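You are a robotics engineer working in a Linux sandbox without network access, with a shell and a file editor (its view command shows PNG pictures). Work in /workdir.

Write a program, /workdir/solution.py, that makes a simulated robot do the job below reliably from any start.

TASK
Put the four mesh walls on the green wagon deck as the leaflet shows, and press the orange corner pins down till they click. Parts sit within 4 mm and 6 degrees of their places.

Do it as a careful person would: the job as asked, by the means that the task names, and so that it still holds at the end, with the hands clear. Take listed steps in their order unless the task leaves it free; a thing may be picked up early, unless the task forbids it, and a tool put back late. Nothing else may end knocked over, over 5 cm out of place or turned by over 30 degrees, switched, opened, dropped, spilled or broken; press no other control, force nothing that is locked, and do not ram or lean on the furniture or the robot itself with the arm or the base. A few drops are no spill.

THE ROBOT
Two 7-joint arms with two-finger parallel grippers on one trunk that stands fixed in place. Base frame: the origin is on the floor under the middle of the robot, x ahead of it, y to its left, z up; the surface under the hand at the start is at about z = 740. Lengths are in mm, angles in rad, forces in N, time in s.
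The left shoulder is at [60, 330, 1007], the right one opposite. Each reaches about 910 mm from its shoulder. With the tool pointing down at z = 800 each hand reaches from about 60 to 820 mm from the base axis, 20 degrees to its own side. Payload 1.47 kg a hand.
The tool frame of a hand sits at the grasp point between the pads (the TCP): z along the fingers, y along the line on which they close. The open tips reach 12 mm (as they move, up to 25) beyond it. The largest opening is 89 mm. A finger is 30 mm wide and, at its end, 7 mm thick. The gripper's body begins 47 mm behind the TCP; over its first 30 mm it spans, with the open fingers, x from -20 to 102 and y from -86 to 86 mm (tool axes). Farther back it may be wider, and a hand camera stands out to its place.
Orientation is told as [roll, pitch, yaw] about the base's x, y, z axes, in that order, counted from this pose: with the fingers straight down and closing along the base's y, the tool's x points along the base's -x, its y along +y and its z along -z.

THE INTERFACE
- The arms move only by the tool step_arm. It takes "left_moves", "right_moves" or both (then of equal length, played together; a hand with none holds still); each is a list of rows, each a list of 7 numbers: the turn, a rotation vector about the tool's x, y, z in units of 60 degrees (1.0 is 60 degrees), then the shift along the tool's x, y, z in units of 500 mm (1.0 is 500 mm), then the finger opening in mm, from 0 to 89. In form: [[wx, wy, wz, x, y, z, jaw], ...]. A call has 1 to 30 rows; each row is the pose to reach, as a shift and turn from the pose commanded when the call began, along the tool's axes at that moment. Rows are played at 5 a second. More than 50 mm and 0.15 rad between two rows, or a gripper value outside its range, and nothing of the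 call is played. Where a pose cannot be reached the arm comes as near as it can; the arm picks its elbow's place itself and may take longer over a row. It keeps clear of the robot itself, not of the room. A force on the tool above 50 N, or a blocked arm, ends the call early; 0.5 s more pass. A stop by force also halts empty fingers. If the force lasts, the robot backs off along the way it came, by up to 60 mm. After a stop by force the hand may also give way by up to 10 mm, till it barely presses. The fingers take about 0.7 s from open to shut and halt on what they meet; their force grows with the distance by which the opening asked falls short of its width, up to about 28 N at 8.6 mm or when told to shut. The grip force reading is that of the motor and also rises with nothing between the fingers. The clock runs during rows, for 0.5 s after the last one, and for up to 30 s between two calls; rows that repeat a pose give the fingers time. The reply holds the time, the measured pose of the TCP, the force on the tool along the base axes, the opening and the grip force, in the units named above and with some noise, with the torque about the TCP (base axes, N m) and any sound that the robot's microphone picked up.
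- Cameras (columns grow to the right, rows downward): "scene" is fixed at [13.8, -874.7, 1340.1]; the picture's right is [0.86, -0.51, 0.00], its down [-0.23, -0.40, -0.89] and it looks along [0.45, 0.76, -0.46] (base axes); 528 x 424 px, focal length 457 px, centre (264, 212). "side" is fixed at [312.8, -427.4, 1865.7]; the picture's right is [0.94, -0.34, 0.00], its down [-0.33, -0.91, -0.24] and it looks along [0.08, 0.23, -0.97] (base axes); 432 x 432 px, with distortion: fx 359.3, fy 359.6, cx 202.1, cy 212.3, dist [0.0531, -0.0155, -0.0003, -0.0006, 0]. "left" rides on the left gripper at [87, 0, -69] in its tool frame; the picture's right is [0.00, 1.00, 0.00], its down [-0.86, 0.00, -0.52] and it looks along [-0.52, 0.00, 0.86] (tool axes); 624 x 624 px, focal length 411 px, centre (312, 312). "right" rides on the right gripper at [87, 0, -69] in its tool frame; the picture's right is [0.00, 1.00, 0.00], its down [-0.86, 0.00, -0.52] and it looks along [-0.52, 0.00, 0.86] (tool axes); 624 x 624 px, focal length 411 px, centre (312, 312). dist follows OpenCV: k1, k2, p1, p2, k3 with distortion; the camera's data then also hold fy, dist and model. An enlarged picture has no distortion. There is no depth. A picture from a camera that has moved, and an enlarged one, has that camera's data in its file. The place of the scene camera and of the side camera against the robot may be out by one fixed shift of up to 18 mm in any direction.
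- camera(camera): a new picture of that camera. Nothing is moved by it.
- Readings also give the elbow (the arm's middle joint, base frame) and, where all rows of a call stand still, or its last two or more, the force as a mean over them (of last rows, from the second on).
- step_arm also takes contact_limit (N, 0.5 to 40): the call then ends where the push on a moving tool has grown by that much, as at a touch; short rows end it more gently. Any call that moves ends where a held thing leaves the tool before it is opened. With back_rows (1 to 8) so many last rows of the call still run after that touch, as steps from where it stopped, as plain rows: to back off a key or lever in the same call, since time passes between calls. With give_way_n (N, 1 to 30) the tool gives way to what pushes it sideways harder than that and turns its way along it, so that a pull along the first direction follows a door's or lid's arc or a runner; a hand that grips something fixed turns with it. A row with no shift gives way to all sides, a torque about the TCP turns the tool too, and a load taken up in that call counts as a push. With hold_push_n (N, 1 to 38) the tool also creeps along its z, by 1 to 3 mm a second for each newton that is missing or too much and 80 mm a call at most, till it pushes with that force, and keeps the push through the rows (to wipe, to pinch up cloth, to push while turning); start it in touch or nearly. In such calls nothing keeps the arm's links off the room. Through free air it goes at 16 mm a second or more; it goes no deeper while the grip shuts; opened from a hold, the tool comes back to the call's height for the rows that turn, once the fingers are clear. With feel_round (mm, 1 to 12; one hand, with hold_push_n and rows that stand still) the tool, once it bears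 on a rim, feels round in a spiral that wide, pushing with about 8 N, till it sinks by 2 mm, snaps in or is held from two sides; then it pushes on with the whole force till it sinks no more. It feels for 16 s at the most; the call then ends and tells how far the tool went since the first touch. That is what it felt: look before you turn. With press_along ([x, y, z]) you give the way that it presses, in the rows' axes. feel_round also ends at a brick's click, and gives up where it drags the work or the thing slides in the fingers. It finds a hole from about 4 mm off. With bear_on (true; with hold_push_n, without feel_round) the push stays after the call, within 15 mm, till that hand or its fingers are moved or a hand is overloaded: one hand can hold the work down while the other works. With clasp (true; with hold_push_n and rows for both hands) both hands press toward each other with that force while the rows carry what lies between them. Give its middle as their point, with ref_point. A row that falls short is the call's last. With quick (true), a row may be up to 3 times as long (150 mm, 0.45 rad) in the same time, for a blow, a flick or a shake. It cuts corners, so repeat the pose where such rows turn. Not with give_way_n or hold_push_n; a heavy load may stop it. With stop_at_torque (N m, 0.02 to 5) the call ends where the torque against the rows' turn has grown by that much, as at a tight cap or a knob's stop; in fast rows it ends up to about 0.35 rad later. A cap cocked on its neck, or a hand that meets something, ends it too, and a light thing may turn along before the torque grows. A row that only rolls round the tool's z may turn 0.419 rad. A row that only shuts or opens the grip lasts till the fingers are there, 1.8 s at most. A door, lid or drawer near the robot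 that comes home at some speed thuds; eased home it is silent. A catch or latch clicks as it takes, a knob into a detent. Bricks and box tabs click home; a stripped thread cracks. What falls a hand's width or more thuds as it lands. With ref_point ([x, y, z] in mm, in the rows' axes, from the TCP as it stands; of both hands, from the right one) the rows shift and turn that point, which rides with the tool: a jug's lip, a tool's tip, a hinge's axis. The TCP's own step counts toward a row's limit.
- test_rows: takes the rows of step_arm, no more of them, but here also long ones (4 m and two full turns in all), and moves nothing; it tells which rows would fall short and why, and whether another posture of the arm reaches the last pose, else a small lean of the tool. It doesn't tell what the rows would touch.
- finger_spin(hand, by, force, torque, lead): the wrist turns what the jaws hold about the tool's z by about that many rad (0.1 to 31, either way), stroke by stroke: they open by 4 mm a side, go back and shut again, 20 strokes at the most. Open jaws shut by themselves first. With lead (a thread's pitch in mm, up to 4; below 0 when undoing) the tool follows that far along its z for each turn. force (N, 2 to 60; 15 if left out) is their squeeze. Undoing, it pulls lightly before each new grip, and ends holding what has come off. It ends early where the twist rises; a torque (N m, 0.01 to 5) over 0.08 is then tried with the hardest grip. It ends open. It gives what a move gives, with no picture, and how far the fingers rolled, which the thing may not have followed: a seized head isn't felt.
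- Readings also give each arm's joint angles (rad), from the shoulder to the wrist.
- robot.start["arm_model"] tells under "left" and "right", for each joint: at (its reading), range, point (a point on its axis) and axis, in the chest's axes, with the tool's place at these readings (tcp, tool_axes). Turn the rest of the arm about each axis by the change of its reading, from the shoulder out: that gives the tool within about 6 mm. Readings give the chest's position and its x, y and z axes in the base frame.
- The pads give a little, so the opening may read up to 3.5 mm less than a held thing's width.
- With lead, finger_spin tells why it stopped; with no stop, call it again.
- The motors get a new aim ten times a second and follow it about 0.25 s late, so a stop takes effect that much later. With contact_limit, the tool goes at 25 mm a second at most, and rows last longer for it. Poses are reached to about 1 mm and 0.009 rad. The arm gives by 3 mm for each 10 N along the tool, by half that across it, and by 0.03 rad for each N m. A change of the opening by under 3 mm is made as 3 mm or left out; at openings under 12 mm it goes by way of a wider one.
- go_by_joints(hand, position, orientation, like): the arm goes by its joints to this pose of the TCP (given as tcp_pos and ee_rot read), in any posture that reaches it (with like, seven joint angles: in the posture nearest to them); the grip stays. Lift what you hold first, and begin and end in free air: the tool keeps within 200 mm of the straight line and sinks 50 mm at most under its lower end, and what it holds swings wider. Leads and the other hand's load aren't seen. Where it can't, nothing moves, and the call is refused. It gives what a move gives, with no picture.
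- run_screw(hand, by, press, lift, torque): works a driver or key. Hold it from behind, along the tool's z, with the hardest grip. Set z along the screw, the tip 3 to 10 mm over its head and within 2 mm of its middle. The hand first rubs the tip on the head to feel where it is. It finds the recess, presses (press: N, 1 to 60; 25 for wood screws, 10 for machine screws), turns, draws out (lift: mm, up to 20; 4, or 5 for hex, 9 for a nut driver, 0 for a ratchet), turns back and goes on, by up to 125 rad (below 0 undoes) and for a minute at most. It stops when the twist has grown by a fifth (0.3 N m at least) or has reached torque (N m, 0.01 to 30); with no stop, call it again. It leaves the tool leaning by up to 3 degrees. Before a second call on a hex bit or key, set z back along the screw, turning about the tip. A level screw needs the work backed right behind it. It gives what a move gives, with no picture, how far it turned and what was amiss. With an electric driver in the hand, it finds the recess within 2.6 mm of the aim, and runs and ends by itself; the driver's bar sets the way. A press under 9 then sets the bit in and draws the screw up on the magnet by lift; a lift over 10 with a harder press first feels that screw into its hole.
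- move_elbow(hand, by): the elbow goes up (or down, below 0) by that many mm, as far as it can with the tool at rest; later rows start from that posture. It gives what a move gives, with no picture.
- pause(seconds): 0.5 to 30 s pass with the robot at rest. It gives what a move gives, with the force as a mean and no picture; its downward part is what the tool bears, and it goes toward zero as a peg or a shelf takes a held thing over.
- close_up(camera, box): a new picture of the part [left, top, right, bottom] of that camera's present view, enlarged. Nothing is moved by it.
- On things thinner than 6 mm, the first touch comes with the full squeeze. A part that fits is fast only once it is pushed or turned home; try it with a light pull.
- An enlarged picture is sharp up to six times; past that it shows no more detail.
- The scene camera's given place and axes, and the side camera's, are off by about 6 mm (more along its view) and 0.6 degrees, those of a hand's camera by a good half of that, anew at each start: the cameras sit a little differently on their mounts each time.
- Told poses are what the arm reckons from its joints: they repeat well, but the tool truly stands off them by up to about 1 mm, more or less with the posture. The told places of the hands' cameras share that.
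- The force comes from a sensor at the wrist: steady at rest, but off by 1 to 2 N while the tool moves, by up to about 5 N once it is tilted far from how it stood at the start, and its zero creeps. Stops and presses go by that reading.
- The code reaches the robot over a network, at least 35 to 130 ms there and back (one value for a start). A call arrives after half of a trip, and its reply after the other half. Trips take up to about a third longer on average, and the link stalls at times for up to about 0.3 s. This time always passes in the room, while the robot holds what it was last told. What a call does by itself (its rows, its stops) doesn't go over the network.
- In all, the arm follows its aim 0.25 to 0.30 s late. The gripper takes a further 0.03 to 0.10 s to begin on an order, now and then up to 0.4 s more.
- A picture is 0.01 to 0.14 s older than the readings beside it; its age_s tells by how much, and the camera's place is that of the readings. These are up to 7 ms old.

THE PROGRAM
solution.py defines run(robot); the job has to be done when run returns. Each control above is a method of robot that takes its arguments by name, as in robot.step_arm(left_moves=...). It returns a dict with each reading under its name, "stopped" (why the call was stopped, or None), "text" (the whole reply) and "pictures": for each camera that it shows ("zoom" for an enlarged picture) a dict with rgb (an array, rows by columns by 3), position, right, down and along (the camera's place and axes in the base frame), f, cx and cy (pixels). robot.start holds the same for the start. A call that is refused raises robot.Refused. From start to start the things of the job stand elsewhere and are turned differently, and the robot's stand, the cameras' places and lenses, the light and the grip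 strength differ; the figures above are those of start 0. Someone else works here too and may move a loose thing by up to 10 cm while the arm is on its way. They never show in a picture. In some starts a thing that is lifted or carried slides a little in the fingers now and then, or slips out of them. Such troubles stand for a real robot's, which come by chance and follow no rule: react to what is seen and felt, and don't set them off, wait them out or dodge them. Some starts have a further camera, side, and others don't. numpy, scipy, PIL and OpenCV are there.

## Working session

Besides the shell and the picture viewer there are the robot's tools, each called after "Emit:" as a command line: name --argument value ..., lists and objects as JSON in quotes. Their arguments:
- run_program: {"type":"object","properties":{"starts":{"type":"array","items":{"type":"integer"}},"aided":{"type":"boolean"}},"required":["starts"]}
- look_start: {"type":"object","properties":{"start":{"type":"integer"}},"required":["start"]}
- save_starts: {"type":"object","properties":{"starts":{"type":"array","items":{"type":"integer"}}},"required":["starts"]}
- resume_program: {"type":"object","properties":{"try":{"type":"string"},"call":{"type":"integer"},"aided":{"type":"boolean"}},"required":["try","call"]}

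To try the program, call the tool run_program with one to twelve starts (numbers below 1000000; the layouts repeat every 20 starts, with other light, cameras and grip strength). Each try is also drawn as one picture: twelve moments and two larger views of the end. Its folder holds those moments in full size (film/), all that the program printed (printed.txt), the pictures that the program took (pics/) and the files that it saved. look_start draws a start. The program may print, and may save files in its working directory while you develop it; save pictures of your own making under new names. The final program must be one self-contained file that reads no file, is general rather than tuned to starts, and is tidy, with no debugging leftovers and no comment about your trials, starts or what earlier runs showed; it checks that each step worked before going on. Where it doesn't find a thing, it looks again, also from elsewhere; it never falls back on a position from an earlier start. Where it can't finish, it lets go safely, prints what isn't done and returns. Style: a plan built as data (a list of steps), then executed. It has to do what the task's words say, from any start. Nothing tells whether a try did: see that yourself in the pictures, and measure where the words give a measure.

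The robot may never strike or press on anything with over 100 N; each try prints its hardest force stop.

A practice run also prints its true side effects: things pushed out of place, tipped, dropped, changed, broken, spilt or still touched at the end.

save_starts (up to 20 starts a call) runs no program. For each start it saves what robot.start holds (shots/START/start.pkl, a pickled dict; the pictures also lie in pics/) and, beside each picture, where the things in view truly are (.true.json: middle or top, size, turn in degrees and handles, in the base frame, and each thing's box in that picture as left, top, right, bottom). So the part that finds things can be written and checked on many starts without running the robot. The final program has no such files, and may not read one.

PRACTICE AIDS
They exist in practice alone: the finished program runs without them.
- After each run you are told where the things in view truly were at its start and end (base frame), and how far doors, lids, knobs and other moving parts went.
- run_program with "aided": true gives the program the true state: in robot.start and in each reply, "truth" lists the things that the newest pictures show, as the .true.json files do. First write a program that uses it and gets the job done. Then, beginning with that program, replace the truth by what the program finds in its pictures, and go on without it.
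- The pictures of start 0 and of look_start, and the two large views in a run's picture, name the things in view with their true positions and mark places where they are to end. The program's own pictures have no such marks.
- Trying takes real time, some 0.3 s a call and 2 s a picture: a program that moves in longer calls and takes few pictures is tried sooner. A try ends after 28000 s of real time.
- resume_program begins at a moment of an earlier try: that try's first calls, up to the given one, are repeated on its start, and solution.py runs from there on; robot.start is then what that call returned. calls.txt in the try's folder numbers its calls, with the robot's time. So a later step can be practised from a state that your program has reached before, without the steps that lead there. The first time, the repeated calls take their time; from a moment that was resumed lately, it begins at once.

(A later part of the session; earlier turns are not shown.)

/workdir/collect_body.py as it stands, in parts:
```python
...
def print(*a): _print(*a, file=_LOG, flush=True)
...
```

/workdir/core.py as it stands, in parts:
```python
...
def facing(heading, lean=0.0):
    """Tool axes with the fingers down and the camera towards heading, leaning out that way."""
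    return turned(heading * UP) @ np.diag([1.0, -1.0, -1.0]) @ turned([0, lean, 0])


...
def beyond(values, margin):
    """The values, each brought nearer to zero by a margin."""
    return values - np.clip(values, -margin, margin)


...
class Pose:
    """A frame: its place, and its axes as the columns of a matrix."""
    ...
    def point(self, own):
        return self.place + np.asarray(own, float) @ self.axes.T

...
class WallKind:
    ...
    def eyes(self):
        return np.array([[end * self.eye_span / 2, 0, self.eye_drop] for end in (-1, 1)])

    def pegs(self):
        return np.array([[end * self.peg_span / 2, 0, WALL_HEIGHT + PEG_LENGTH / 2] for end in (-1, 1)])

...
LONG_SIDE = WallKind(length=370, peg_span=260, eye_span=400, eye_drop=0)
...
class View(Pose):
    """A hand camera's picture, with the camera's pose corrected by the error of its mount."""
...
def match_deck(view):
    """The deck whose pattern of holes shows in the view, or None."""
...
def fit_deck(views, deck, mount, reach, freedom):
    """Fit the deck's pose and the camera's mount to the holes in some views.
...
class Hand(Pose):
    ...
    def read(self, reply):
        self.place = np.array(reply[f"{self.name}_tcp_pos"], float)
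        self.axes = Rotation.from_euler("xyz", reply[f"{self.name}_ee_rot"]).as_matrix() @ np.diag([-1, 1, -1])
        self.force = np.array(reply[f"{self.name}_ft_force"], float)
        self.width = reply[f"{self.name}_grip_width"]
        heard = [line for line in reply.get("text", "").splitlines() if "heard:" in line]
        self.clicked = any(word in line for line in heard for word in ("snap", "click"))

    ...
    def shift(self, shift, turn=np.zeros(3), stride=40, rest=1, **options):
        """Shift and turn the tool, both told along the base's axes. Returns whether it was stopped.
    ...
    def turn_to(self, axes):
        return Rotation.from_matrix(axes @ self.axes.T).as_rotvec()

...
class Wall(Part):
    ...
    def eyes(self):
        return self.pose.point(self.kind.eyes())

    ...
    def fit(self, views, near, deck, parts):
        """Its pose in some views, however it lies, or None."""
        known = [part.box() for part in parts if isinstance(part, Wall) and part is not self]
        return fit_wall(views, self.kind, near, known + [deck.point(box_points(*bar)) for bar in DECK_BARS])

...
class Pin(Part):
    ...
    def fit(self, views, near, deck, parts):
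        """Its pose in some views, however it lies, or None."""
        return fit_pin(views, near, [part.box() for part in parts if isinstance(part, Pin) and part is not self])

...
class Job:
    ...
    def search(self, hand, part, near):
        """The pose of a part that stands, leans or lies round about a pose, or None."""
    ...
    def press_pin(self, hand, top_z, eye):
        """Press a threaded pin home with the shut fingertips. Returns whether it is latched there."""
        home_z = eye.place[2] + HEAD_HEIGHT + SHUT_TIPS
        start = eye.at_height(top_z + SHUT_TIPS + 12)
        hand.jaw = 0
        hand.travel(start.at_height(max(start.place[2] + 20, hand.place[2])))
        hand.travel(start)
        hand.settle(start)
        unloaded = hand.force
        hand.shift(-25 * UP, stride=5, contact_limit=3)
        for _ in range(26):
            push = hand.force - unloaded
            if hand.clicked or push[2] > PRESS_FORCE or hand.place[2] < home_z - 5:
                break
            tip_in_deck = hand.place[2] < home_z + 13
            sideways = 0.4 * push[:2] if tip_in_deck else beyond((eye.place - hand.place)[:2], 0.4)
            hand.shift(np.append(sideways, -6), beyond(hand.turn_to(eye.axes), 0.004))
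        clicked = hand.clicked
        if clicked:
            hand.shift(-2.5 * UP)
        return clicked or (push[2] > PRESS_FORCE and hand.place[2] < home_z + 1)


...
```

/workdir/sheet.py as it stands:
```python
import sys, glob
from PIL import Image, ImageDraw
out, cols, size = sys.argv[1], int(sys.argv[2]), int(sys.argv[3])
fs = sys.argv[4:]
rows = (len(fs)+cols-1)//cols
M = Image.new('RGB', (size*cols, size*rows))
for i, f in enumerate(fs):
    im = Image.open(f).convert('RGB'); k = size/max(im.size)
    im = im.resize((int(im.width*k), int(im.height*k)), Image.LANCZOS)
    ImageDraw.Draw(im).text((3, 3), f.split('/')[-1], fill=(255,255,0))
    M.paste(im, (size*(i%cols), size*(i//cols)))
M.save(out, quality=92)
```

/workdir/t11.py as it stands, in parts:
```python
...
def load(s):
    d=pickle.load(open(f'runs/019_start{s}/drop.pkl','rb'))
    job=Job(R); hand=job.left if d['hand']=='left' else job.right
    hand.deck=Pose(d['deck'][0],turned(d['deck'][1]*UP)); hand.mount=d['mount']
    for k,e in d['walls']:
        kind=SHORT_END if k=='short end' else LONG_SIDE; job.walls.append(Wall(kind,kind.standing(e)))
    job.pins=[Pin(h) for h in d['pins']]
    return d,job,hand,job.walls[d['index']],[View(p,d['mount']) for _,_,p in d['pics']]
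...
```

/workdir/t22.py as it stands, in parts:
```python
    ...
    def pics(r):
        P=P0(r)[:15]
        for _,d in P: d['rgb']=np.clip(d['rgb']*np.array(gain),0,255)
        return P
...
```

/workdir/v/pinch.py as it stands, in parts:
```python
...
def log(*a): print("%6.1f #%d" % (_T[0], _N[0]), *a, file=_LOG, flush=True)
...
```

Emit:
run_program --starts '[134,136,137,138,139,140,141,142,143,154,174,156]'

```text
start 134: the program ran to its end; ended at 848 s after 587 calls; force stops 0; side effects: none; picture: runs/066_start134/film.png
truly, at the start (base frame, mm): short mesh end middle [469.0, 335.0, 811.0], turned 0.0 degrees; long mesh side middle [651.0, 270.0, 811.0], turned -90.0 degrees; short mesh end middle [469.0, -235.0, 811.0], turned 0.0 degrees; long mesh side middle [651.0, -170.0, 811.0], turned -90.0 degrees; corner pin middle [408.0, 415.0, 819.0], turned -90.0 degrees; corner pin middle [498.0, 415.0, 819.0], turned -90.0 degrees; corner pin middle [408.0, -315.0, 819.0], turned -90.0 degrees; corner pin middle [498.0, -315.0, 819.0], turned -90.0 degrees; wagon deck middle [474.0, 50.0, 762.0], turned -90.0 degrees; wagon bed kit board middle [503.0, 50.0, 768.0], turned -90.0 degrees
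truly, at the end (base frame, mm): short mesh end middle [474.0, 250.0, 813.0], turned 0.0 degrees; long mesh side middle [589.0, 50.0, 813.0], turned -90.0 degrees; short mesh end middle [474.0, -150.0, 813.0], turned 0.0 degrees; long mesh side middle [359.0, 50.0, 813.0], turned -90.0 degrees; corner pin middle [359.0, 250.0, 827.0], turned -78.0 degrees; corner pin middle [589.0, 250.0, 827.0], turned -90.0 degrees; corner pin middle [359.0, -150.0, 827.0], turned -90.0 degrees; corner pin middle [589.0, -150.0, 827.0], turned -90.0 degrees
the near long side: it slipped out of the fingers
the near long side: it is stuck
the near long side: it is stuck
the near long side: it is stuck
the near long side: it is stuck
the near long side: it is stuck
the near long side: it is stuck
The wagon bed is assembled.

start 136: the program ran to its end; ended at 570 s after 393 calls; force stops 0; side effects: none; picture: runs/066_start136/film.png
truly, at the start (base frame, mm): short mesh end middle [469.0, 235.0, 811.0], turned 0.0 degrees; long mesh side middle [651.0, 170.0, 811.0], turned -90.0 degrees; short mesh end middle [469.0, -335.0, 811.0], turned 0.0 degrees; long mesh side middle [651.0, -270.0, 811.0], turned -90.0 degrees; corner pin middle [408.0, 315.0, 819.0], turned -90.0 degrees; corner pin middle [498.0, 315.0, 819.0], turned -90.0 degrees; corner pin middle [408.0, -415.0, 819.0], turned -90.0 degrees; corner pin middle [498.0, -415.0, 819.0], turned -90.0 degrees; wagon deck middle [474.0, -50.0, 762.0], turned -90.0 degrees; wagon bed kit board middle [503.0, -50.0, 768.0], turned -90.0 degrees
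truly, at the end (base frame, mm): short mesh end middle [474.0, 150.0, 813.0], turned 0.0 degrees; long mesh side middle [359.0, -50.0, 813.0], turned -90.0 degrees; short mesh end middle [474.0, -249.0, 813.0], turned 0.0 degrees; long mesh side middle [589.0, -49.0, 813.0], turned -90.0 degrees; corner pin middle [359.0, 150.0, 827.0], turned -90.0 degrees; corner pin middle [589.0, 150.0, 827.0], turned -90.0 degrees; corner pin middle [359.0, -250.0, 827.0], turned -90.0 degrees; corner pin middle [589.0, -250.0, 827.0], turned -90.0 degrees
The wagon bed is assembled.

start 137: the program ran to its end; ended at 560 s after 392 calls; force stops 1, the hardest at 50 N; side effects: none; picture: runs/066_start137/film.png
truly, at the start (base frame, mm): short mesh end middle [419.0, 335.0, 811.0], turned 0.0 degrees; long mesh side middle [601.0, 270.0, 811.0], turned -90.0 degrees; short mesh end middle [419.0, -235.0, 811.0], turned 0.0 degrees; long mesh side middle [601.0, -170.0, 811.0], turned -90.0 degrees; corner pin middle [358.0, 415.0, 819.0], turned -90.0 degrees; corner pin middle [448.0, 415.0, 819.0], turned -90.0 degrees; corner pin middle [358.0, -315.0, 819.0], turned -90.0 degrees; corner pin middle [448.0, -315.0, 819.0], turned -90.0 degrees; wagon deck middle [424.0, 50.0, 762.0], turned -90.0 degrees; wagon bed kit board middle [453.0, 50.0, 768.0], turned -90.0 degrees
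truly, at the end (base frame, mm): short mesh end middle [424.0, 251.0, 813.0], turned 0.0 degrees; long mesh side middle [539.0, 50.0, 813.0], turned -90.0 degrees; short mesh end middle [424.0, -150.0, 813.0], turned 0.0 degrees; long mesh side middle [309.0, 50.0, 813.0], turned -90.0 degrees; corner pin middle [309.0, 250.0, 827.0], turned -90.0 degrees; corner pin middle [539.0, 250.0, 827.0], turned -90.0 degrees; corner pin middle [309.0, -150.0, 827.0], turned -78.0 degrees; corner pin middle [539.0, -150.0, 827.0], turned -90.0 degrees
The wagon bed is assembled.

start 138: the program ran to its end; ended at 592 s after 404 calls; force stops 0; side effects: none; picture: runs/066_start138/film.png
truly, at the start (base frame, mm): short mesh end middle [369.0, 235.0, 811.0], turned 0.0 degrees; long mesh side middle [551.0, 170.0, 811.0], turned -90.0 degrees; short mesh end middle [369.0, -335.0, 811.0], turned 0.0 degrees; long mesh side middle [551.0, -270.0, 811.0], turned -90.0 degrees; corner pin middle [308.0, 315.0, 819.0], turned -90.0 degrees; corner pin middle [398.0, 315.0, 819.0], turned -90.0 degrees; corner pin middle [308.0, -415.0, 819.0], turned -90.0 degrees; corner pin middle [398.0, -415.0, 819.0], turned -90.0 degrees; wagon deck middle [374.0, -50.0, 762.0], turned -90.0 degrees; wagon bed kit board middle [403.0, -50.0, 768.0], turned -90.0 degrees
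truly, at the end (base frame, mm): short mesh end middle [374.0, 150.0, 813.0], turned 0.0 degrees; long mesh side middle [259.0, -50.0, 813.0], turned -90.0 degrees; short mesh end middle [374.0, -250.0, 813.0], turned 0.0 degrees; long mesh side middle [489.0, -50.0, 814.0], turned -90.0 degrees; corner pin middle [259.0, 150.0, 827.0], turned -90.0 degrees; corner pin middle [489.0, 150.0, 827.0], turned -90.0 degrees; corner pin middle [259.0, -250.0, 827.0], turned -90.0 degrees; corner pin middle [489.0, -250.0, 827.0], turned -90.0 degrees
the near long side: it slipped out of the fingers
The wagon bed is assembled.

start 139: the program ran to its end; ended at 559 s after 400 calls; force stops 0; side effects: none; picture: runs/066_start139/film.png
truly, at the start (base frame, mm): short mesh end middle [369.0, 335.0, 811.0], turned 0.0 degrees; long mesh side middle [551.0, 270.0, 811.0], turned -90.0 degrees; short mesh end middle [369.0, -235.0, 811.0], turned 0.0 degrees; long mesh side middle [551.0, -170.0, 811.0], turned -90.0 degrees; corner pin middle [308.0, 415.0, 819.0], turned -90.0 degrees; corner pin middle [398.0, 415.0, 819.0], turned -90.0 degrees; corner pin middle [308.0, -315.0, 819.0], turned -90.0 degrees; corner pin middle [398.0, -315.0, 819.0], turned -90.0 degrees; wagon deck middle [374.0, 50.0, 762.0], turned -90.0 degrees; wagon bed kit board middle [403.0, 50.0, 768.0], turned -90.0 degrees
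truly, at the end (base frame, mm): short mesh end middle [374.0, 250.0, 813.0], turned 0.0 degrees; long mesh side middle [489.0, 51.0, 813.0], turned -90.0 degrees; short mesh end middle [374.0, -150.0, 813.0], turned 0.0 degrees; long mesh side middle [259.0, 50.0, 813.0], turned -90.0 degrees; corner pin middle [259.0, 250.0, 827.0], turned -90.0 degrees; corner pin middle [489.0, 250.0, 827.0], turned -90.0 degrees; corner pin middle [259.0, -150.0, 827.0], turned -90.0 degrees; corner pin middle [489.0, -150.0, 827.0], turned -89.0 degrees
The wagon bed is assembled.

start 140: the program ran to its end; ended at 525 s after 377 calls; force stops 0; side effects: none; picture: runs/066_start140/film.png
truly, at the start (base frame, mm): short mesh end middle [419.0, 185.0, 811.0], turned 0.0 degrees; long mesh side middle [601.0, 120.0, 811.0], turned -90.0 degrees; short mesh end middle [419.0, -385.0, 811.0], turned 0.0 degrees; long mesh side middle [601.0, -320.0, 811.0], turned -90.0 degrees; corner pin middle [358.0, 265.0, 819.0], turned -90.0 degrees; corner pin middle [448.0, 265.0, 819.0], turned -90.0 degrees; corner pin middle [358.0, -465.0, 819.0], turned -90.0 degrees; corner pin middle [448.0, -465.0, 819.0], turned -90.0 degrees; wagon deck middle [424.0, -100.0, 762.0], turned -90.0 degrees; wagon bed kit board middle [453.0, -100.0, 768.0], turned -90.0 degrees
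truly, at the end (base frame, mm): short mesh end middle [424.0, 100.0, 813.0], turned 0.0 degrees; long mesh side middle [309.0, -100.0, 813.0], turned -90.0 degrees; short mesh end middle [425.0, -300.0, 813.0], turned 0.0 degrees; long mesh side middle [539.0, -100.0, 814.0], turned -90.0 degrees; corner pin middle [309.0, 100.0, 827.0], turned -90.0 degrees; corner pin middle [539.0, 100.0, 827.0], turned -90.0 degrees; corner pin middle [309.0, -300.0, 827.0], turned -90.0 degrees; corner pin middle [539.0, -300.0, 827.0], turned -90.0 degrees
The wagon bed is assembled.

start 141: the program ran to its end; ended at 607 s after 426 calls; force stops 0; side effects: none; picture: runs/066_start141/film.png
truly, at the start (base frame, mm): short mesh end middle [419.0, 185.0, 811.0], turned 0.0 degrees; long mesh side middle [601.0, 120.0, 811.0], turned -90.0 degrees; short mesh end middle [419.0, -385.0, 811.0], turned 0.0 degrees; long mesh side middle [601.0, -320.0, 811.0], turned -90.0 degrees; corner pin middle [358.0, 265.0, 819.0], turned -90.0 degrees; corner pin middle [448.0, 265.0, 819.0], turned -90.0 degrees; corner pin middle [358.0, -465.0, 819.0], turned -90.0 degrees; corner pin middle [448.0, -465.0, 819.0], turned -90.0 degrees; wagon deck middle [424.0, -100.0, 762.0], turned -90.0 degrees; wagon bed kit board middle [453.0, -100.0, 768.0], turned -90.0 degrees
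truly, at the end (base frame, mm): short mesh end middle [424.0, 100.0, 813.0], turned 0.0 degrees; long mesh side middle [309.0, -100.0, 813.0], turned -90.0 degrees; short mesh end middle [424.0, -300.0, 813.0], turned 0.0 degrees; long mesh side middle [539.0, -100.0, 813.0], turned -90.0 degrees; corner pin middle [309.0, 100.0, 827.0], turned -90.0 degrees; corner pin middle [539.0, 100.0, 827.0], turned -96.0 degrees; corner pin middle [309.0, -300.0, 827.0], turned -90.0 degrees; corner pin middle [539.0, -300.0, 827.0], turned -90.0 degrees
the near long side: it slipped out of the fingers
The wagon bed is assembled.

start 142: the program ran to its end; ended at 563 s after 374 calls; force stops 0; side effects: none; picture: runs/066_start142/film.png
truly, at the start (base frame, mm): short mesh end middle [369.0, 285.0, 811.0], turned 0.0 degrees; long mesh side middle [551.0, 220.0, 811.0], turned -90.0 degrees; short mesh end middle [369.0, -285.0, 811.0], turned 0.0 degrees; long mesh side middle [551.0, -220.0, 811.0], turned -90.0 degrees; corner pin middle [308.0, 365.0, 819.0], turned -90.0 degrees; corner pin middle [398.0, 365.0, 819.0], turned -90.0 degrees; corner pin middle [308.0, -365.0, 819.0], turned -90.0 degrees; corner pin middle [398.0, -365.0, 819.0], turned -90.0 degrees; wagon deck middle [374.0, 0.0, 762.0], turned -90.0 degrees; wagon bed kit board middle [403.0, 0.0, 768.0], turned -90.0 degrees
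truly, at the end (base frame, mm): short mesh end middle [374.0, 200.0, 813.0], turned 0.0 degrees; long mesh side middle [260.0, 0.0, 813.0], turned -90.0 degrees; short mesh end middle [375.0, -200.0, 813.0], turned 0.0 degrees; long mesh side middle [489.0, 1.0, 814.0], turned -90.0 degrees; corner pin middle [259.0, 200.0, 827.0], turned -89.0 degrees; corner pin middle [489.0, 200.0, 827.0], turned -89.0 degrees; corner pin middle [259.0, -200.0, 827.0], turned -90.0 degrees; corner pin middle [489.0, -200.0, 827.0], turned -90.0 degrees
The wagon bed is assembled.

start 143: the program ran to its end; ended at 561 s after 385 calls; force stops 0; side effects: none; picture: runs/066_start143/film.png
truly, at the start (base frame, mm): short mesh end middle [369.0, 235.0, 811.0], turned 0.0 degrees; long mesh side middle [551.0, 170.0, 811.0], turned -90.0 degrees; short mesh end middle [369.0, -335.0, 811.0], turned 0.0 degrees; long mesh side middle [551.0, -270.0, 811.0], turned -90.0 degrees; corner pin middle [308.0, 315.0, 819.0], turned -90.0 degrees; corner pin middle [398.0, 315.0, 819.0], turned -90.0 degrees; corner pin middle [308.0, -415.0, 819.0], turned -90.0 degrees; corner pin middle [398.0, -415.0, 819.0], turned -90.0 degrees; wagon deck middle [374.0, -50.0, 762.0], turned -90.0 degrees; wagon bed kit board middle [403.0, -50.0, 768.0], turned -90.0 degrees
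truly, at the end (base frame, mm): short mesh end middle [374.0, 150.0, 813.0], turned 0.0 degrees; long mesh side middle [259.0, -50.0, 813.0], turned -90.0 degrees; short mesh end middle [374.0, -250.0, 813.0], turned 0.0 degrees; long mesh side middle [489.0, -50.0, 814.0], turned -90.0 degrees; corner pin middle [259.0, 150.0, 827.0], turned -90.0 degrees; corner pin middle [489.0, 150.0, 827.0], turned -89.0 degrees; corner pin middle [259.0, -250.0, 827.0], turned -90.0 degrees; corner pin middle [489.0, -250.0, 827.0], turned -90.0 degrees
The wagon bed is assembled.

start 154: the program ran to its end; ended at 530 s after 387 calls; force stops 0; side effects: none; picture: runs/066_start154/film.png
truly, at the start (base frame, mm): short mesh end middle [469.0, 335.0, 811.0], turned 0.0 degrees; long mesh side middle [651.0, 270.0, 811.0], turned -90.0 degrees; short mesh end middle [469.0, -235.0, 811.0], turned 0.0 degrees; long mesh side middle [651.0, -170.0, 811.0], turned -90.0 degrees; corner pin middle [408.0, 415.0, 819.0], turned -90.0 degrees; corner pin middle [498.0, 415.0, 819.0], turned -90.0 degrees; corner pin middle [408.0, -315.0, 819.0], turned -90.0 degrees; corner pin middle [498.0, -315.0, 819.0], turned -90.0 degrees; wagon deck middle [474.0, 50.0, 762.0], turned -90.0 degrees; wagon bed kit board middle [503.0, 50.0, 768.0], turned -90.0 degrees
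truly, at the end (base frame, mm): short mesh end middle [474.0, 250.0, 813.0], turned 0.0 degrees; long mesh side middle [589.0, 50.0, 814.0], turned -90.0 degrees; short mesh end middle [474.0, -150.0, 813.0], turned 0.0 degrees; long mesh side middle [359.0, 50.0, 813.0], turned -90.0 degrees; corner pin middle [359.0, 250.0, 827.0], turned -96.0 degrees; corner pin middle [589.0, 250.0, 827.0], turned -90.0 degrees; corner pin middle [359.0, -150.0, 827.0], turned -90.0 degrees; corner pin middle [589.0, -150.0, 827.0], turned -90.0 degrees
The wagon bed is assembled.

start 174: the program ran to its end; ended at 621 s after 437 calls; force stops 0; side effects: none; picture: runs/066_start174/film.png
truly, at the start (base frame, mm): short mesh end middle [469.0, 335.0, 811.0], turned 0.0 degrees; long mesh side middle [651.0, 270.0, 811.0], turned -90.0 degrees; short mesh end middle [469.0, -235.0, 811.0], turned 0.0 degrees; long mesh side middle [651.0, -170.0, 811.0], turned -90.0 degrees; corner pin middle [408.0, 415.0, 819.0], turned -90.0 degrees; corner pin middle [498.0, 415.0, 819.0], turned -90.0 degrees; corner pin middle [408.0, -315.0, 819.0], turned -90.0 degrees; corner pin middle [498.0, -315.0, 819.0], turned -90.0 degrees; wagon deck middle [474.0, 50.0, 762.0], turned -90.0 degrees; wagon bed kit board middle [503.0, 50.0, 768.0], turned -90.0 degrees
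truly, at the end (base frame, mm): short mesh end middle [474.0, 250.0, 813.0], turned 0.0 degrees; long mesh side middle [589.0, 50.0, 814.0], turned -90.0 degrees; short mesh end middle [474.0, -150.0, 813.0], turned 0.0 degrees; long mesh side middle [359.0, 50.0, 813.0], turned -90.0 degrees; corner pin middle [359.0, 250.0, 827.0], turned -91.0 degrees; corner pin middle [589.0, 250.0, 827.0], turned -90.0 degrees; corner pin middle [359.0, -150.0, 827.0], turned -89.0 degrees; corner pin middle [589.0, -150.0, 827.0], turned -80.0 degrees
the far long side: it slipped out of the fingers
The wagon bed is assembled.

start 156: the program ran to its end; ended at 528 s after 378 calls; force stops 0; side effects: none; picture: runs/066_start156/film.png
truly, at the start (base frame, mm): short mesh end middle [469.0, 235.0, 811.0], turned 0.0 degrees; long mesh side middle [651.0, 170.0, 811.0], turned -90.0 degrees; short mesh end middle [469.0, -335.0, 811.0], turned 0.0 degrees; long mesh side middle [651.0, -270.0, 811.0], turned -90.0 degrees; corner pin middle [408.0, 315.0, 819.0], turned -90.0 degrees; corner pin middle [498.0, 315.0, 819.0], turned -90.0 degrees; corner pin middle [408.0, -415.0, 819.0], turned -90.0 degrees; corner pin middle [498.0, -415.0, 819.0], turned -90.0 degrees; wagon deck middle [474.0, -50.0, 762.0], turned -90.0 degrees; wagon bed kit board middle [503.0, -50.0, 768.0], turned -90.0 degrees
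truly, at the end (base frame, mm): short mesh end middle [474.0, 150.0, 813.0], turned 0.0 degrees; long mesh side middle [359.0, -50.0, 813.0], turned -90.0 degrees; short mesh end middle [474.0, -250.0, 813.0], turned 0.0 degrees; long mesh side middle [589.0, -50.0, 813.0], turned -90.0 degrees; corner pin middle [359.0, 150.0, 827.0], turned -90.0 degrees; corner pin middle [589.0, 150.0, 827.0], turned -90.0 degrees; corner pin middle [359.0, -250.0, 827.0], turned -90.0 degrees; corner pin middle [589.0, -250.0, 827.0], turned -90.0 degrees
The wagon bed is assembled.
```

```bash
cd /workdir; ls runs/066_start137; head -3 runs/066_start137/calls.txt | cut -c1-250; grep -n -i "50\.\? N\|force stop\|above 50\|stopped" runs/066_start137/calls.txt | cut -c1-220 | head -40
```

```text
calls.txt
film
film.png
pics
printed.txt
solution.py
1 1.1 s step_arm
2 4.0 s go_by_joints
3 7.0 s go_by_joints
```

```bash
cd /workdir && python - <<'E'
L=[l.split() for l in open('runs/066_start137/calls.txt')]
t=0;o=[]
for l in L:
    d=float(l[1])-t; t=float(l[1]); k={'step_arm':'s','go_by_joints':'G','camera':'c','close_up':'z'}[l[3]]
    o.append(('\n%s:'%l[0] if k=='G' else '')+(k if k in 'cz' else '%.1f'%d))
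print(' '.join(o))
E
cat core.py devtail.py > solution.py
```

```text
1.1 
2:2.9 
3:3.0 3.4 c 
6:3.5 4.1 c 2.5 c 3.4 c 3.4 c 1.7 c 3.4 c 1.8 c 1.3 
22:4.1 4.2 c 1.6 c 3.4 c 3.4 c 1.6 c 3.4 c 1.7 c 1.3 
38:4.0 17.3 z 1.6 z 2.2 z 1.4 z 3.7 c 2.0 1.2 3.2 1.9 1.8 1.6 1.4 z 3.7 1.0 1.0 1.1 1.0 4.1 z 2.2 1.8 1.6 1.4 z 1.4 z 2.9 z 1.4 z 1.4 
76:3.1 2.8 z 1.6 z 2.2 z 1.4 z 2.8 c 2.0 1.2 3.2 1.8 1.8 1.6 1.4 z 3.7 4.1 z 1.1 2.1 1.7 1.6 1.4 z 1.5 z 2.2 z 1.5 z 1.4 
111:2.9 2.0 z 1.5 z 3.2 z 2.2 z 3.6 c 3.0 1.2 3.2 1.8 2.0 1.6 2.0 z 3.7 4.1 z 2.4 1.6 1.6 1.8 z 1.4 z 3.2 z 1.4 z 1.4 
145:1.7 3.0 z 2.2 z 3.2 z 1.3 z 3.6 c 3.2 1.2 3.2 1.0 1.1 1.0 1.0 1.0 1.8 1.8 1.6 2.9 z 3.3 1.1 1.0 1.0 4.1 z 2.2 1.7 1.6 4.2 z 1.5 z 4.6 z 1.5 z 1.4 
187:2.9 2.3 z 1.4 z 2.3 3.4 1.2 3.2 1.0 1.6 1.8 1.7 1.8 z 2.0 z 1.2 1.0 1.0 3.4 z 1.7 1.2 1.4 z 1.3 z 1.5 1.2 1.6 1.1 1.0 1.0 1.0 1.0 1.0 1.0 1.0 1.1 1.0 1.0 1.0 1.4 1.4 z 1.2 z 1.2 
236:3.2 1.8 z 2.1 z 4.3 1.2 3.2 1.6 1.8 1.8 2.0 z 1.9 z 1.2 1.1 3.3 z 1.6 1.2 1.4 z 1.4 z 1.6 1.2 1.0 1.1 1.0 1.0 1.0 1.4 1.0 1.1 1.0 1.0 1.0 1.0 1.0 1.0 1.1 1.0 1.0 1.0 1.0 1.6 1.4 z 1.2 z 1.3 
288:3.7 3.0 z 1.2 z 3.0 3.5 1.2 3.2 1.6 1.8 1.8 1.8 z 1.2 1.0 1.0 z 1.3 1.2 1.0 1.0 1.0 3.4 z 1.6 1.2 1.5 z 1.3 z 1.5 1.2 1.5 1.0 1.1 1.0 1.0 1.0 1.0 1.0 1.0 1.1 1.0 1.0 1.0 1.0 1.4 1.4 z 1.2 z 1.3 
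341:3.3 2.2 z 1.2 z 2.3 1.2 3.2 1.6 1.8 1.6 1.8 z 1.9 1.1 z 1.3 1.0 1.0 3.5 z 2.1 1.2 1.4 z 1.8 z 1.8 1.3 1.0 1.0 1.5 1.0 1.0 1.0 1.0 1.1 1.0 1.0 1.0 1.0 1.0 1.0 1.0 1.1 1.4 1.5 z 1.8 z 1.3 
392:4.3
```

Emit:
run_program --starts '[137]' --aided true

```text
start 137: the program ran to its end; ended at 565 s after 395 calls; force stops 0; side effects: none; picture: runs/067_start137/film.png
truly, at the start (base frame, mm): short mesh end middle [419.0, 335.0, 811.0], turned 0.0 degrees; long mesh side middle [601.0, 270.0, 811.0], turned -90.0 degrees; short mesh end middle [419.0, -235.0, 811.0], turned 0.0 degrees; long mesh side middle [601.0, -170.0, 811.0], turned -90.0 degrees; corner pin middle [358.0, 415.0, 819.0], turned -90.0 degrees; corner pin middle [448.0, 415.0, 819.0], turned -90.0 degrees; corner pin middle [358.0, -315.0, 819.0], turned -90.0 degrees; corner pin middle [448.0, -315.0, 819.0], turned -90.0 degrees; wagon deck middle [424.0, 50.0, 762.0], turned -90.0 degrees; wagon bed kit board middle [453.0, 50.0, 768.0], turned -90.0 degrees
truly, at the end (base frame, mm): short mesh end middle [424.0, 250.0, 813.0], turned 0.0 degrees; long mesh side middle [539.0, 50.0, 814.0], turned -90.0 degrees; short mesh end middle [424.0, -150.0, 813.0], turned 0.0 degrees; long mesh side middle [309.0, 51.0, 813.0], turned -90.0 degrees; corner pin middle [309.0, 250.0, 827.0], turned -90.0 degrees; corner pin middle [539.0, 250.0, 827.0], turned -90.0 degrees; corner pin middle [309.0, -150.0, 827.0], turned -90.0 degrees; corner pin middle [539.0, -150.0, 827.0], turned -90.0 degrees
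The wagon bed is assembled.
```

```bash
cd /workdir && cat > probe.py <<'E'
def run(robot):
    s = robot.start
    print(s["time_s"], s.get("stopped"), [l[:200] for l in s["text"].splitlines() if "stop" in l or "heard" in l])
    for h in ("left", "right"): print(h, s[h + "_tcp_pos"], s[h + "_ft_force"], s[h + "_grip_width"])
E
cp probe.py solution.py
```

```text
(no output)
```

Emit:
resume_program --try "066_start137" --call 187

```text
start 137: the program ran to its end; ended at 303 s after 0 calls; force stops 0; side effects: none; picture: runs/068_start137/film.png
truly, at the start (base frame, mm): short mesh end middle [419.0, 335.0, 811.0], turned 0.0 degrees; long mesh side middle [601.0, 270.0, 811.0], turned -90.0 degrees; short mesh end middle [419.0, -235.0, 811.0], turned 0.0 degrees; long mesh side middle [601.0, -170.0, 811.0], turned -90.0 degrees; corner pin middle [358.0, 415.0, 819.0], turned -90.0 degrees; corner pin middle [448.0, 415.0, 819.0], turned -90.0 degrees; corner pin middle [358.0, -315.0, 819.0], turned -90.0 degrees; corner pin middle [448.0, -315.0, 819.0], turned -90.0 degrees; wagon deck middle [424.0, 50.0, 762.0], turned -90.0 degrees; wagon bed kit board middle [453.0, 50.0, 768.0], turned -90.0 degrees
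truly, at the end (base frame, mm): short mesh end middle [424.0, 251.0, 813.0], turned 0.0 degrees; long mesh side middle [539.0, 50.0, 813.0], turned -90.0 degrees; short mesh end middle [424.0, -150.0, 813.0], turned 0.0 degrees; long mesh side middle [309.0, 51.0, 813.0], turned -90.0 degrees; corner pin middle [358.0, 415.0, 819.0], turned -90.0 degrees; corner pin middle [448.0, 415.0, 819.0], turned -90.0 degrees; corner pin middle [358.0, -315.0, 819.0], turned -90.0 degrees; corner pin middle [448.0, -315.0, 819.0], turned -90.0 degrees
303.4 None []
left [380.5, 519.5, 1100.4] [-0.1, -0.3, -0.2] 88.4
right [380.1, -520.1, 1100.0] [0.2, 0.1, -0.1] 88.4
```

Emit:
resume_program --try "066_start137" --call 391

```text
start 137: the program ran to its end; ended at 556 s after 0 calls; force stops 1, the hardest at 50 N; side effects: none; picture: runs/069_start137/film.png
truly, at the start (base frame, mm): short mesh end middle [419.0, 335.0, 811.0], turned 0.0 degrees; long mesh side middle [601.0, 270.0, 811.0], turned -90.0 degrees; short mesh end middle [419.0, -235.0, 811.0], turned 0.0 degrees; long mesh side middle [601.0, -170.0, 811.0], turned -90.0 degrees; corner pin middle [358.0, 415.0, 819.0], turned -90.0 degrees; corner pin middle [448.0, 415.0, 819.0], turned -90.0 degrees; corner pin middle [358.0, -315.0, 819.0], turned -90.0 degrees; corner pin middle [448.0, -315.0, 819.0], turned -90.0 degrees; wagon deck middle [424.0, 50.0, 762.0], turned -90.0 degrees; wagon bed kit board middle [453.0, 50.0, 768.0], turned -90.0 degrees
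truly, at the end (base frame, mm): short mesh end middle [424.0, 251.0, 813.0], turned 0.0 degrees; long mesh side middle [539.0, 50.0, 813.0], turned -90.0 degrees; short mesh end middle [424.0, -150.0, 813.0], turned 0.0 degrees; long mesh side middle [309.0, 51.0, 813.0], turned -90.0 degrees; corner pin middle [309.0, 250.0, 827.0], turned -90.0 degrees; corner pin middle [539.0, 250.0, 827.0], turned -90.0 degrees; corner pin middle [309.0, -150.0, 827.0], turned -90.0 degrees; corner pin middle [539.0, -150.0, 827.0], turned -90.0 degrees; wagon deck middle [424.0, 50.0, 762.0], turned -90.0 degrees; wagon bed kit board middle [453.0, 50.0, 768.0], turned -90.0 degrees
555.7 None ['stops so far: 1, the hardest at 50 N']
left [379.7, 520.1, 1100.0] [0.1, -0.3, 0.0] 88.8
right [538.2, -95.1, 1070.2] [0.3, 0.0, -0.2] 88.8
```

```bash
cd /workdir && grep "press_pin" -B4 runs/067_start137/log.txt | sed -E 's/ q \[[^]]*\]//; s/ T \[[^]]*\]//; s/ +/ /g; s/, /,/g' | cut -c1-130
```

```text
 360.0 #231 step l [308.8 251. 927. ] [0.0,0.0,-1.567] F [0.4,-0.6,9.4] w 0.0 
 361.1 #232 step l [308.9 250.9 920.5] [0.0,0.002,-1.567] F [0.2,-0.5,9.2] w 0.0 
 362.1 #233 step l [309.6 251.1 917.7] [0.001,0.002,-1.567] F [-1.2,0.4,15.4] w 0.0 heard: snap
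 363.1 #234 step l [309.7 251.1 917.7] [0.005,0.003,-1.567] F [-1.6,2.7,20.6] w 0.0 
 363.1 #234 press_pin (.,.,957.60,P([309.2,251.1,870.8] [180.0,0.0,90.0])) -> True
--
 425.9 #283 step l [539.2 250.8 926.6] [0.004,0.002,-1.569] F [-0.2,-0.3,10.3] w 0.0 
 426.9 #284 step l [538. 251.8 919.9] [0.002,0.002,-1.569] F [-2.0,0.1,11.0] w 0.0 
 427.9 #285 step l [538.1 251.9 917.7] [0.005,0.003,-1.569] F [-3.8,0.9,17.0] w 0.0 heard: snap
 428.9 #286 step l [538.1 251.9 917.7] [0.005,0.003,-1.569] F [-6.0,1.3,21.1] w 0.0 
 428.9 #286 press_pin (.,.,955.99,P([539.2,251.3,870.8] [180.0,0.0,90.0])) -> True
--
 486.2 #332 step r [ 309.7 -149.9 928.4] [-0.002,-0.002,1.573] F [0.5,0.0,12.1] w 0.0 
 487.2 #333 step r [ 310.3 -149.9 922.2] [-0.002,0.0,1.573] F [0.5,-1.4,13.2] w 0.0 
 488.2 #334 step r [ 310.3 -150. 917.5] [-0.002,-0.002,1.573] F [-0.8,-1.0,15.8] w 0.0 heard: snap
 489.3 #335 step r [ 310.4 -150. 917.5] [-0.002,-0.002,1.573] F [-3.5,-1.9,21.6] w 0.0 
 489.3 #335 press_pin (.,.,958.47,P([309.7,-149.3,871.6] [180.0,0.0,-90.0])) -> True
--
 552.8 #385 step r [ 539.2 -149.3 929.5] [0.0,-0.002,1.571] F [0.4,-0.2,13.4] w 0.0 
 553.8 #386 step r [ 538.6 -149. 923.6] [0.002,-0.002,1.571] F [-1.4,0.2,14.3] w 0.0 
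 554.8 #387 step r [ 538.7 -149. 917.6] [0.0,-0.002,1.571] F [-0.4,0.9,14.3] w 0.0 heard: snap
 555.8 #388 step r [ 538.7 -148.9 917.6] [0.002,0.0,1.571] F [-3.5,-0.4,18.1] w 0.0 
 555.8 #388 press_pin (.,.,955.90,P([539.7,-149.1,871.6] [180.0,0.0,-90.0])) -> True
```

Emit:
resume_program --try "066_start137" --call 288

```text
start 137: the program ran to its end; ended at 430 s after 0 calls; force stops 1, the hardest at 50 N; side effects: none; picture: runs/070_start137/film.png
truly, at the start (base frame, mm): short mesh end middle [419.0, 335.0, 811.0], turned 0.0 degrees; long mesh side middle [601.0, 270.0, 811.0], turned -90.0 degrees; short mesh end middle [419.0, -235.0, 811.0], turned 0.0 degrees; long mesh side middle [601.0, -170.0, 811.0], turned -90.0 degrees; corner pin middle [358.0, 415.0, 819.0], turned -90.0 degrees; corner pin middle [448.0, 415.0, 819.0], turned -90.0 degrees; corner pin middle [358.0, -315.0, 819.0], turned -90.0 degrees; corner pin middle [448.0, -315.0, 819.0], turned -90.0 degrees; wagon deck middle [424.0, 50.0, 762.0], turned -90.0 degrees; wagon bed kit board middle [453.0, 50.0, 768.0], turned -90.0 degrees
truly, at the end (base frame, mm): short mesh end middle [424.0, 251.0, 813.0], turned 0.0 degrees; long mesh side middle [539.0, 50.0, 814.0], turned -90.0 degrees; short mesh end middle [424.0, -150.0, 813.0], turned 0.0 degrees; long mesh side middle [309.0, 50.0, 813.0], turned -90.0 degrees; corner pin middle [309.0, 250.0, 827.0], turned -90.0 degrees; corner pin middle [539.0, 250.0, 827.0], turned -90.0 degrees; corner pin middle [358.0, -315.0, 819.0], turned -90.0 degrees; corner pin middle [448.0, -315.0, 819.0], turned -90.0 degrees
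429.8 None ['stops so far: 1, the hardest at 50 N']
left [379.8, 520.0, 1100.2] [0.1, -0.8, 0.1] 88.8
right [380.0, -519.9, 1100.4] [0.1, -0.1, -0.1] 88.4
```

Emit:
resume_program --try "066_start137" --call 280

```text
start 137: the program ran to its end; ended at 419 s after 0 calls; force stops 1, the hardest at 50 N; side effects: wg pin is still touched; picture: runs/071_start137/film.png
truly, at the start (base frame, mm): short mesh end middle [419.0, 335.0, 811.0], turned 0.0 degrees; long mesh side middle [601.0, 270.0, 811.0], turned -90.0 degrees; short mesh end middle [419.0, -235.0, 811.0], turned 0.0 degrees; long mesh side middle [601.0, -170.0, 811.0], turned -90.0 degrees; corner pin middle [358.0, 415.0, 819.0], turned -90.0 degrees; corner pin middle [448.0, 415.0, 819.0], turned -90.0 degrees; corner pin middle [358.0, -315.0, 819.0], turned -90.0 degrees; corner pin middle [448.0, -315.0, 819.0], turned -90.0 degrees; wagon deck middle [424.0, 50.0, 762.0], turned -90.0 degrees; wagon bed kit board middle [453.0, 50.0, 768.0], turned -90.0 degrees
truly, at the end (base frame, mm): short mesh end middle [424.0, 251.0, 813.0], turned 0.0 degrees; long mesh side middle [539.0, 50.0, 813.0], turned -90.0 degrees; short mesh end middle [424.0, -150.0, 813.0], turned 0.0 degrees; long mesh side middle [309.0, 50.0, 813.0], turned -90.0 degrees; corner pin middle [309.0, 250.0, 827.0], turned -90.0 degrees; corner pin middle [539.0, 250.0, 827.0], turned -90.0 degrees; corner pin middle [358.0, -315.0, 819.0], turned -90.0 degrees; corner pin middle [448.0, -315.0, 819.0], turned -90.0 degrees; wagon bed kit board middle [453.0, 50.0, 768.0], turned -90.0 degrees; wagon deck middle [424.0, 50.0, 762.0], turned -90.0 degrees; wagon bed leaflet middle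 [903.0, 124.0, 873.0], turned -102.0 degrees
419.4 stopped in row 2 (left hand): the force on the tool passed its limit at 50 N (the readings are from after the stop); the commanded pose is now the measured one ['heard: snap', 'stops so far: 1, the hardest at 50 N', 'stopped in row 2 (left hand): the force on the tool passed its limit at 50 N (the readings are from after the stop); the commanded pose is now the measured one']
left [538.7, 252.3, 917.8] [-0.6, -0.8, 1.3] 0.0
right [379.9, -520.0, 1100.4] [-0.1, -0.1, 0.1] 88.4
```

Emit:
resume_program --try "066_start137" --call 279

```text
start 137: the program ran to its end; ended at 418 s after 0 calls; force stops 0; side effects: wg pin is still touched; picture: runs/072_start137/film.png
truly, at the start (base frame, mm): short mesh end middle [419.0, 335.0, 811.0], turned 0.0 degrees; long mesh side middle [601.0, 270.0, 811.0], turned -90.0 degrees; short mesh end middle [419.0, -235.0, 811.0], turned 0.0 degrees; long mesh side middle [601.0, -170.0, 811.0], turned -90.0 degrees; corner pin middle [358.0, 415.0, 819.0], turned -90.0 degrees; corner pin middle [448.0, 415.0, 819.0], turned -90.0 degrees; corner pin middle [358.0, -315.0, 819.0], turned -90.0 degrees; corner pin middle [448.0, -315.0, 819.0], turned -90.0 degrees; wagon deck middle [424.0, 50.0, 762.0], turned -90.0 degrees; wagon bed kit board middle [453.0, 50.0, 768.0], turned -90.0 degrees
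truly, at the end (base frame, mm): short mesh end middle [424.0, 251.0, 813.0], turned 0.0 degrees; long mesh side middle [539.0, 50.0, 813.0], turned -90.0 degrees; short mesh end middle [424.0, -150.0, 813.0], turned 0.0 degrees; long mesh side middle [309.0, 50.0, 813.0], turned -90.0 degrees; corner pin middle [309.0, 250.0, 827.0], turned -90.0 degrees; corner pin middle [539.0, 250.0, 833.0], turned -90.0 degrees; corner pin middle [358.0, -315.0, 819.0], turned -90.0 degrees; corner pin middle [448.0, -315.0, 819.0], turned -90.0 degrees; wagon bed kit board middle [453.0, 50.0, 768.0], turned -90.0 degrees; wagon deck middle [424.0, 50.0, 762.0], turned -90.0 degrees; wagon bed leaflet middle [903.0, 124.0, 873.0], turned -102.0 degrees
418.4 None []
left [539.8, 251.9, 923.9] [-3.3, 0.3, 15.5] 0.0
right [379.6, -520.1, 1100.5] [0.0, 0.0, 0.0] 88.4
```

```bash
cd /workdir; python - <<'E'
import glob,re,numpy as np
R=[]
for f in glob.glob('runs/06[237]_*/log.txt'):
    L=[l for l in open(f) if ' F [' in l]
    for i,l in enumerate(L):
        if 'heard: snap' in l or ('heard:' in l and 'click' in l):
            g=lambda l:([float(x) for x in re.search(r'F \[(.*?)\]',l).group(1).split(',')],float(re.search(r'\[(.*?)\]',l).group(1).split()[2]))
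            R.append([g(L[i-1])[1],g(L[i-1])[0][2],np.hypot(*g(L[i-1])[0][:2]),g(l)[0][2],g(L[i+1])[0][2],max(g(x)[0][2] for x in L[i-10:i])])
R=np.array(R); np.set_printoptions(suppress=True,precision=1)
print(len(R),'z before, Fz before, Fxy before, Fz at snap, Fz after, max before'); print(np.percentile(R,[0,10,50,90,100],axis=0))
E
```

```text
100 z before, Fz before, Fxy before, Fz at snap, Fz after, max before
[[919.4   8.4   0.1   8.7  10.6   8.4]
 [920.3  11.    0.3  13.1  16.8  11. ]
 [923.5  14.4   0.9  16.7  20.8  16.8]
 [925.1  17.3   2.2  20.2  26.6  20.3]
 [926.4  21.3   5.3  27.5  32.5  24.4]]
```

```bash
cd /workdir && python - <<'E'
s=open('core.py').read()
def rep(a,b,n=1):
    global s
    assert s.count(a)==n,(a,s.count(a))
    s=s.replace(a,b)
rep('''            hand.shift(np.append(sideways, -6), beyond(hand.turn_to(eye.axes), 0.004))
''','''            hand.shift(np.append(sideways, -6), beyond(hand.turn_to(eye.axes), 0.004), stride=2 if tip_in_deck else 8)
''')
open('core.py','w').write(s)
L=[l.split() for l in open('runs/066_start134/calls.txt')]
t=0;o=[]
for l in L:
    d=float(l[1])-t; t=float(l[1]); k={'step_arm':'s','go_by_joints':'G','camera':'c','close_up':'z'}[l[3]]
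    o.append(('\n%s(%d):'%(l[0],t) if k=='G' else '')+(k if k in 'cz' else '%.1f'%d)+('[%s]'%l[0] if k=='c' and int(l[0])>140 else ''))
print('\n'.join(x for x in ' '.join(o).split('\n') if len(x)>400))
E
awk 'length>120' core.py; cp core.py solution.py
```

```text
150(240):1.6 2.6 z 1.5 z 3.0 z 1.4 z 2.8 c[160] 3.3 1.3 3.2 1.0 1.7 1.8 1.6 1.6 1.7 z 2.4 z 1.9 c[174] 1.7 c[176] 1.7 c[178] 2.0 c[180] 1.7 c[182] 1.6 c[184] 1.8 c[186] 1.6 c[188] 1.7 c[190] 8.3 c[192] 3.0 1.2 3.3 1.0 1.8 1.3 2.0 1.7 2.6 c[202] 2.0 c[204] 1.7 c[206] 2.0 c[208] 1.6 c[210] 1.6 c[212] 2.0 c[214] 1.7 c[216] 1.7 c[218] 8.9 c[220] 3.2 1.2 3.3 1.0 1.6 1.3 1.6 1.7 2.8 c[230] 1.6 c[232] 1.7 c[234] 2.1 c[236] 1.7 c[238] 1.8 c[240] 2.2 c[242] 1.7 c[244] 1.7 c[246] 8.8 c[248] 3.2 1.2 3.3 1.0 1.0 1.7 1.2 1.7 1.6 2.8 c[259] 1.7 c[261] 1.6 c[263] 2.0 c[265] 1.6 c[267] 1.6 c[269] 2.0 c[271] 2.5 c[273] 2.4 c[275] 8.7 c[277] 3.2 1.3 3.2 2.1 1.3 1.6 1.7 2.7 c[286] 1.7 c[288] 1.7 c[290] 2.0 c[292] 1.6 c[294] 1.6 c[296] 2.1 c[298] 1.8 c[300] 1.6 c[302] 9.0 c[304] 3.3 1.3 3.2 1.0 1.1 1.8 1.3 1.8 1.6 2.8 c[315] 1.9 c[317] 1.7 c[319] 2.0 c[321] 1.6 c[323] 1.6 c[325] 2.5 c[327] 1.7 c[329] 1.6 c[331] 8.7 c[333] 3.4 1.3 3.2 1.8 1.3 1.6 1.7 2.6 c[342] 1.7 c[344] 1.6 c[346] 2.1 c[348] 1.7 c[350] 1.7 c[352] 1.8 c[354] 1.6 c[356] 1.7 c[358] 8.4 c[360] 3.2 1.3 3.2 1.9 1.8 1.6 3.0 z 3.6 4.2 z 1.1 2.3 1.7 1.6 2.3 z 1.5 z 3.4 z 1.4 z 1.5 
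```

```bash
cd /workdir && cat > t23.py <<'E'
import numpy as np,core as C,t19,json,warnings; warnings.simplefilter('ignore')
from PIL import Image
from scipy.spatial.transform import Rotation as R
run='066_start134'
P=t19.pics(run); v=C.View(P[0][1],np.zeros(6)); deck=C.fit_deck([v],C.match_deck(v),np.zeros(6),12,[0]*6+C.DECK_FREEDOM)[0]
H={}
for k,n in enumerate(('left','right')):
    m=np.zeros(6); vs=[C.View(d,m) for _,d in P[1+7*k:8+7*k]]; dk=deck
    for reach in (14,4): dk,m,a=C.fit_deck(vs,dk,m,reach,C.MOUNT_FREEDOM+C.DECK_FREEDOM)
    H[n]=(m,dk)
m,dk=H['right']
W=[C.Wall(k,C.Pose(dk.point(p),C.facing(h))) for k,p,h in ((C.SHORT_END,(0,200,100),0),(C.SHORT_END,(0,-200,100),0),(C.LONG_SIDE,(115,0,100),C.QUARTER),(C.LONG_SIDE,(177,-220,100),C.QUARTER))]
def view(i):
    f=f'runs/{run}/pics/{i:03d}_right'; d=json.load(open(f+'.json')); d['rgb']=np.array(Image.open(f+'.png').convert('RGB')); return C.View(d,m)
for first in (174,202,259,342):
    p=W[3].fit([view(first+2*i) for i in range(9)],W[3].pose.point(C.WALL_MIDDLE),dk,W)
    print(first,p.place,np.degrees(R.from_matrix(p.axes).as_euler('xyz')),'pegs',p.point(C.LONG_SIDE.pegs()).round(1).tolist())
print(W[3].holders)
import pickle; pickle.dump(dict(text='the near long side',hands=[(H[n][0],H[n][1].place,np.arctan2(H[n][1].axes[1,0],H[n][1].axes[0,0])) for n in H],walls=[('short end' if w.kind is C.SHORT_END else 'long side',e) for w,e in zip(W,[W[0].eyes(),W[1].eyes(),W[2].eyes(),W[3].eyes()])],pins=[(dk.point((x,y,104)),False) for x in (-66,24) for y in (-365,365)]),open(f'runs/{run}/state_150.pkl','wb'))
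E
python t23.py; python sheet.py /workdir/v/s134.png 3 420 runs/066_start134/pics/{174,180,190}_right.png
```

```text
Traceback (most recent call last):
  File "/workdir/t23.py", line 16, in <module>
    p=W[3].fit([view(first+2*i) for i in range(9)],W[3].pose.point(C.WALL_MIDDLE),dk,W)
                ~~~~^^^^^^^^^^^
  File "/workdir/t23.py", line 14, in view
    f=f'runs/{run}/pics/{i:03d}_right'; d=json.load(open(f+'.json')); d['rgb']=np.array(Image.open(f+'.png').convert('RGB')); return C.View(d,m)
                                                    ~~~~^^^^^^^^^^^
FileNotFoundError: [Errno 2] No such file or directory: 'runs/066_start134/pics/174_right.json'
Traceback (most recent call last):
  File "/workdir/sheet.py", line 8, in <module>
    im = Image.open(f).convert('RGB'); k = size/max(im.size)
         ~~~~~~~~~~^^^
FileNotFoundError: [Errno 2] No such file or directory: 'runs/066_start134/pics/174_right.png'
```

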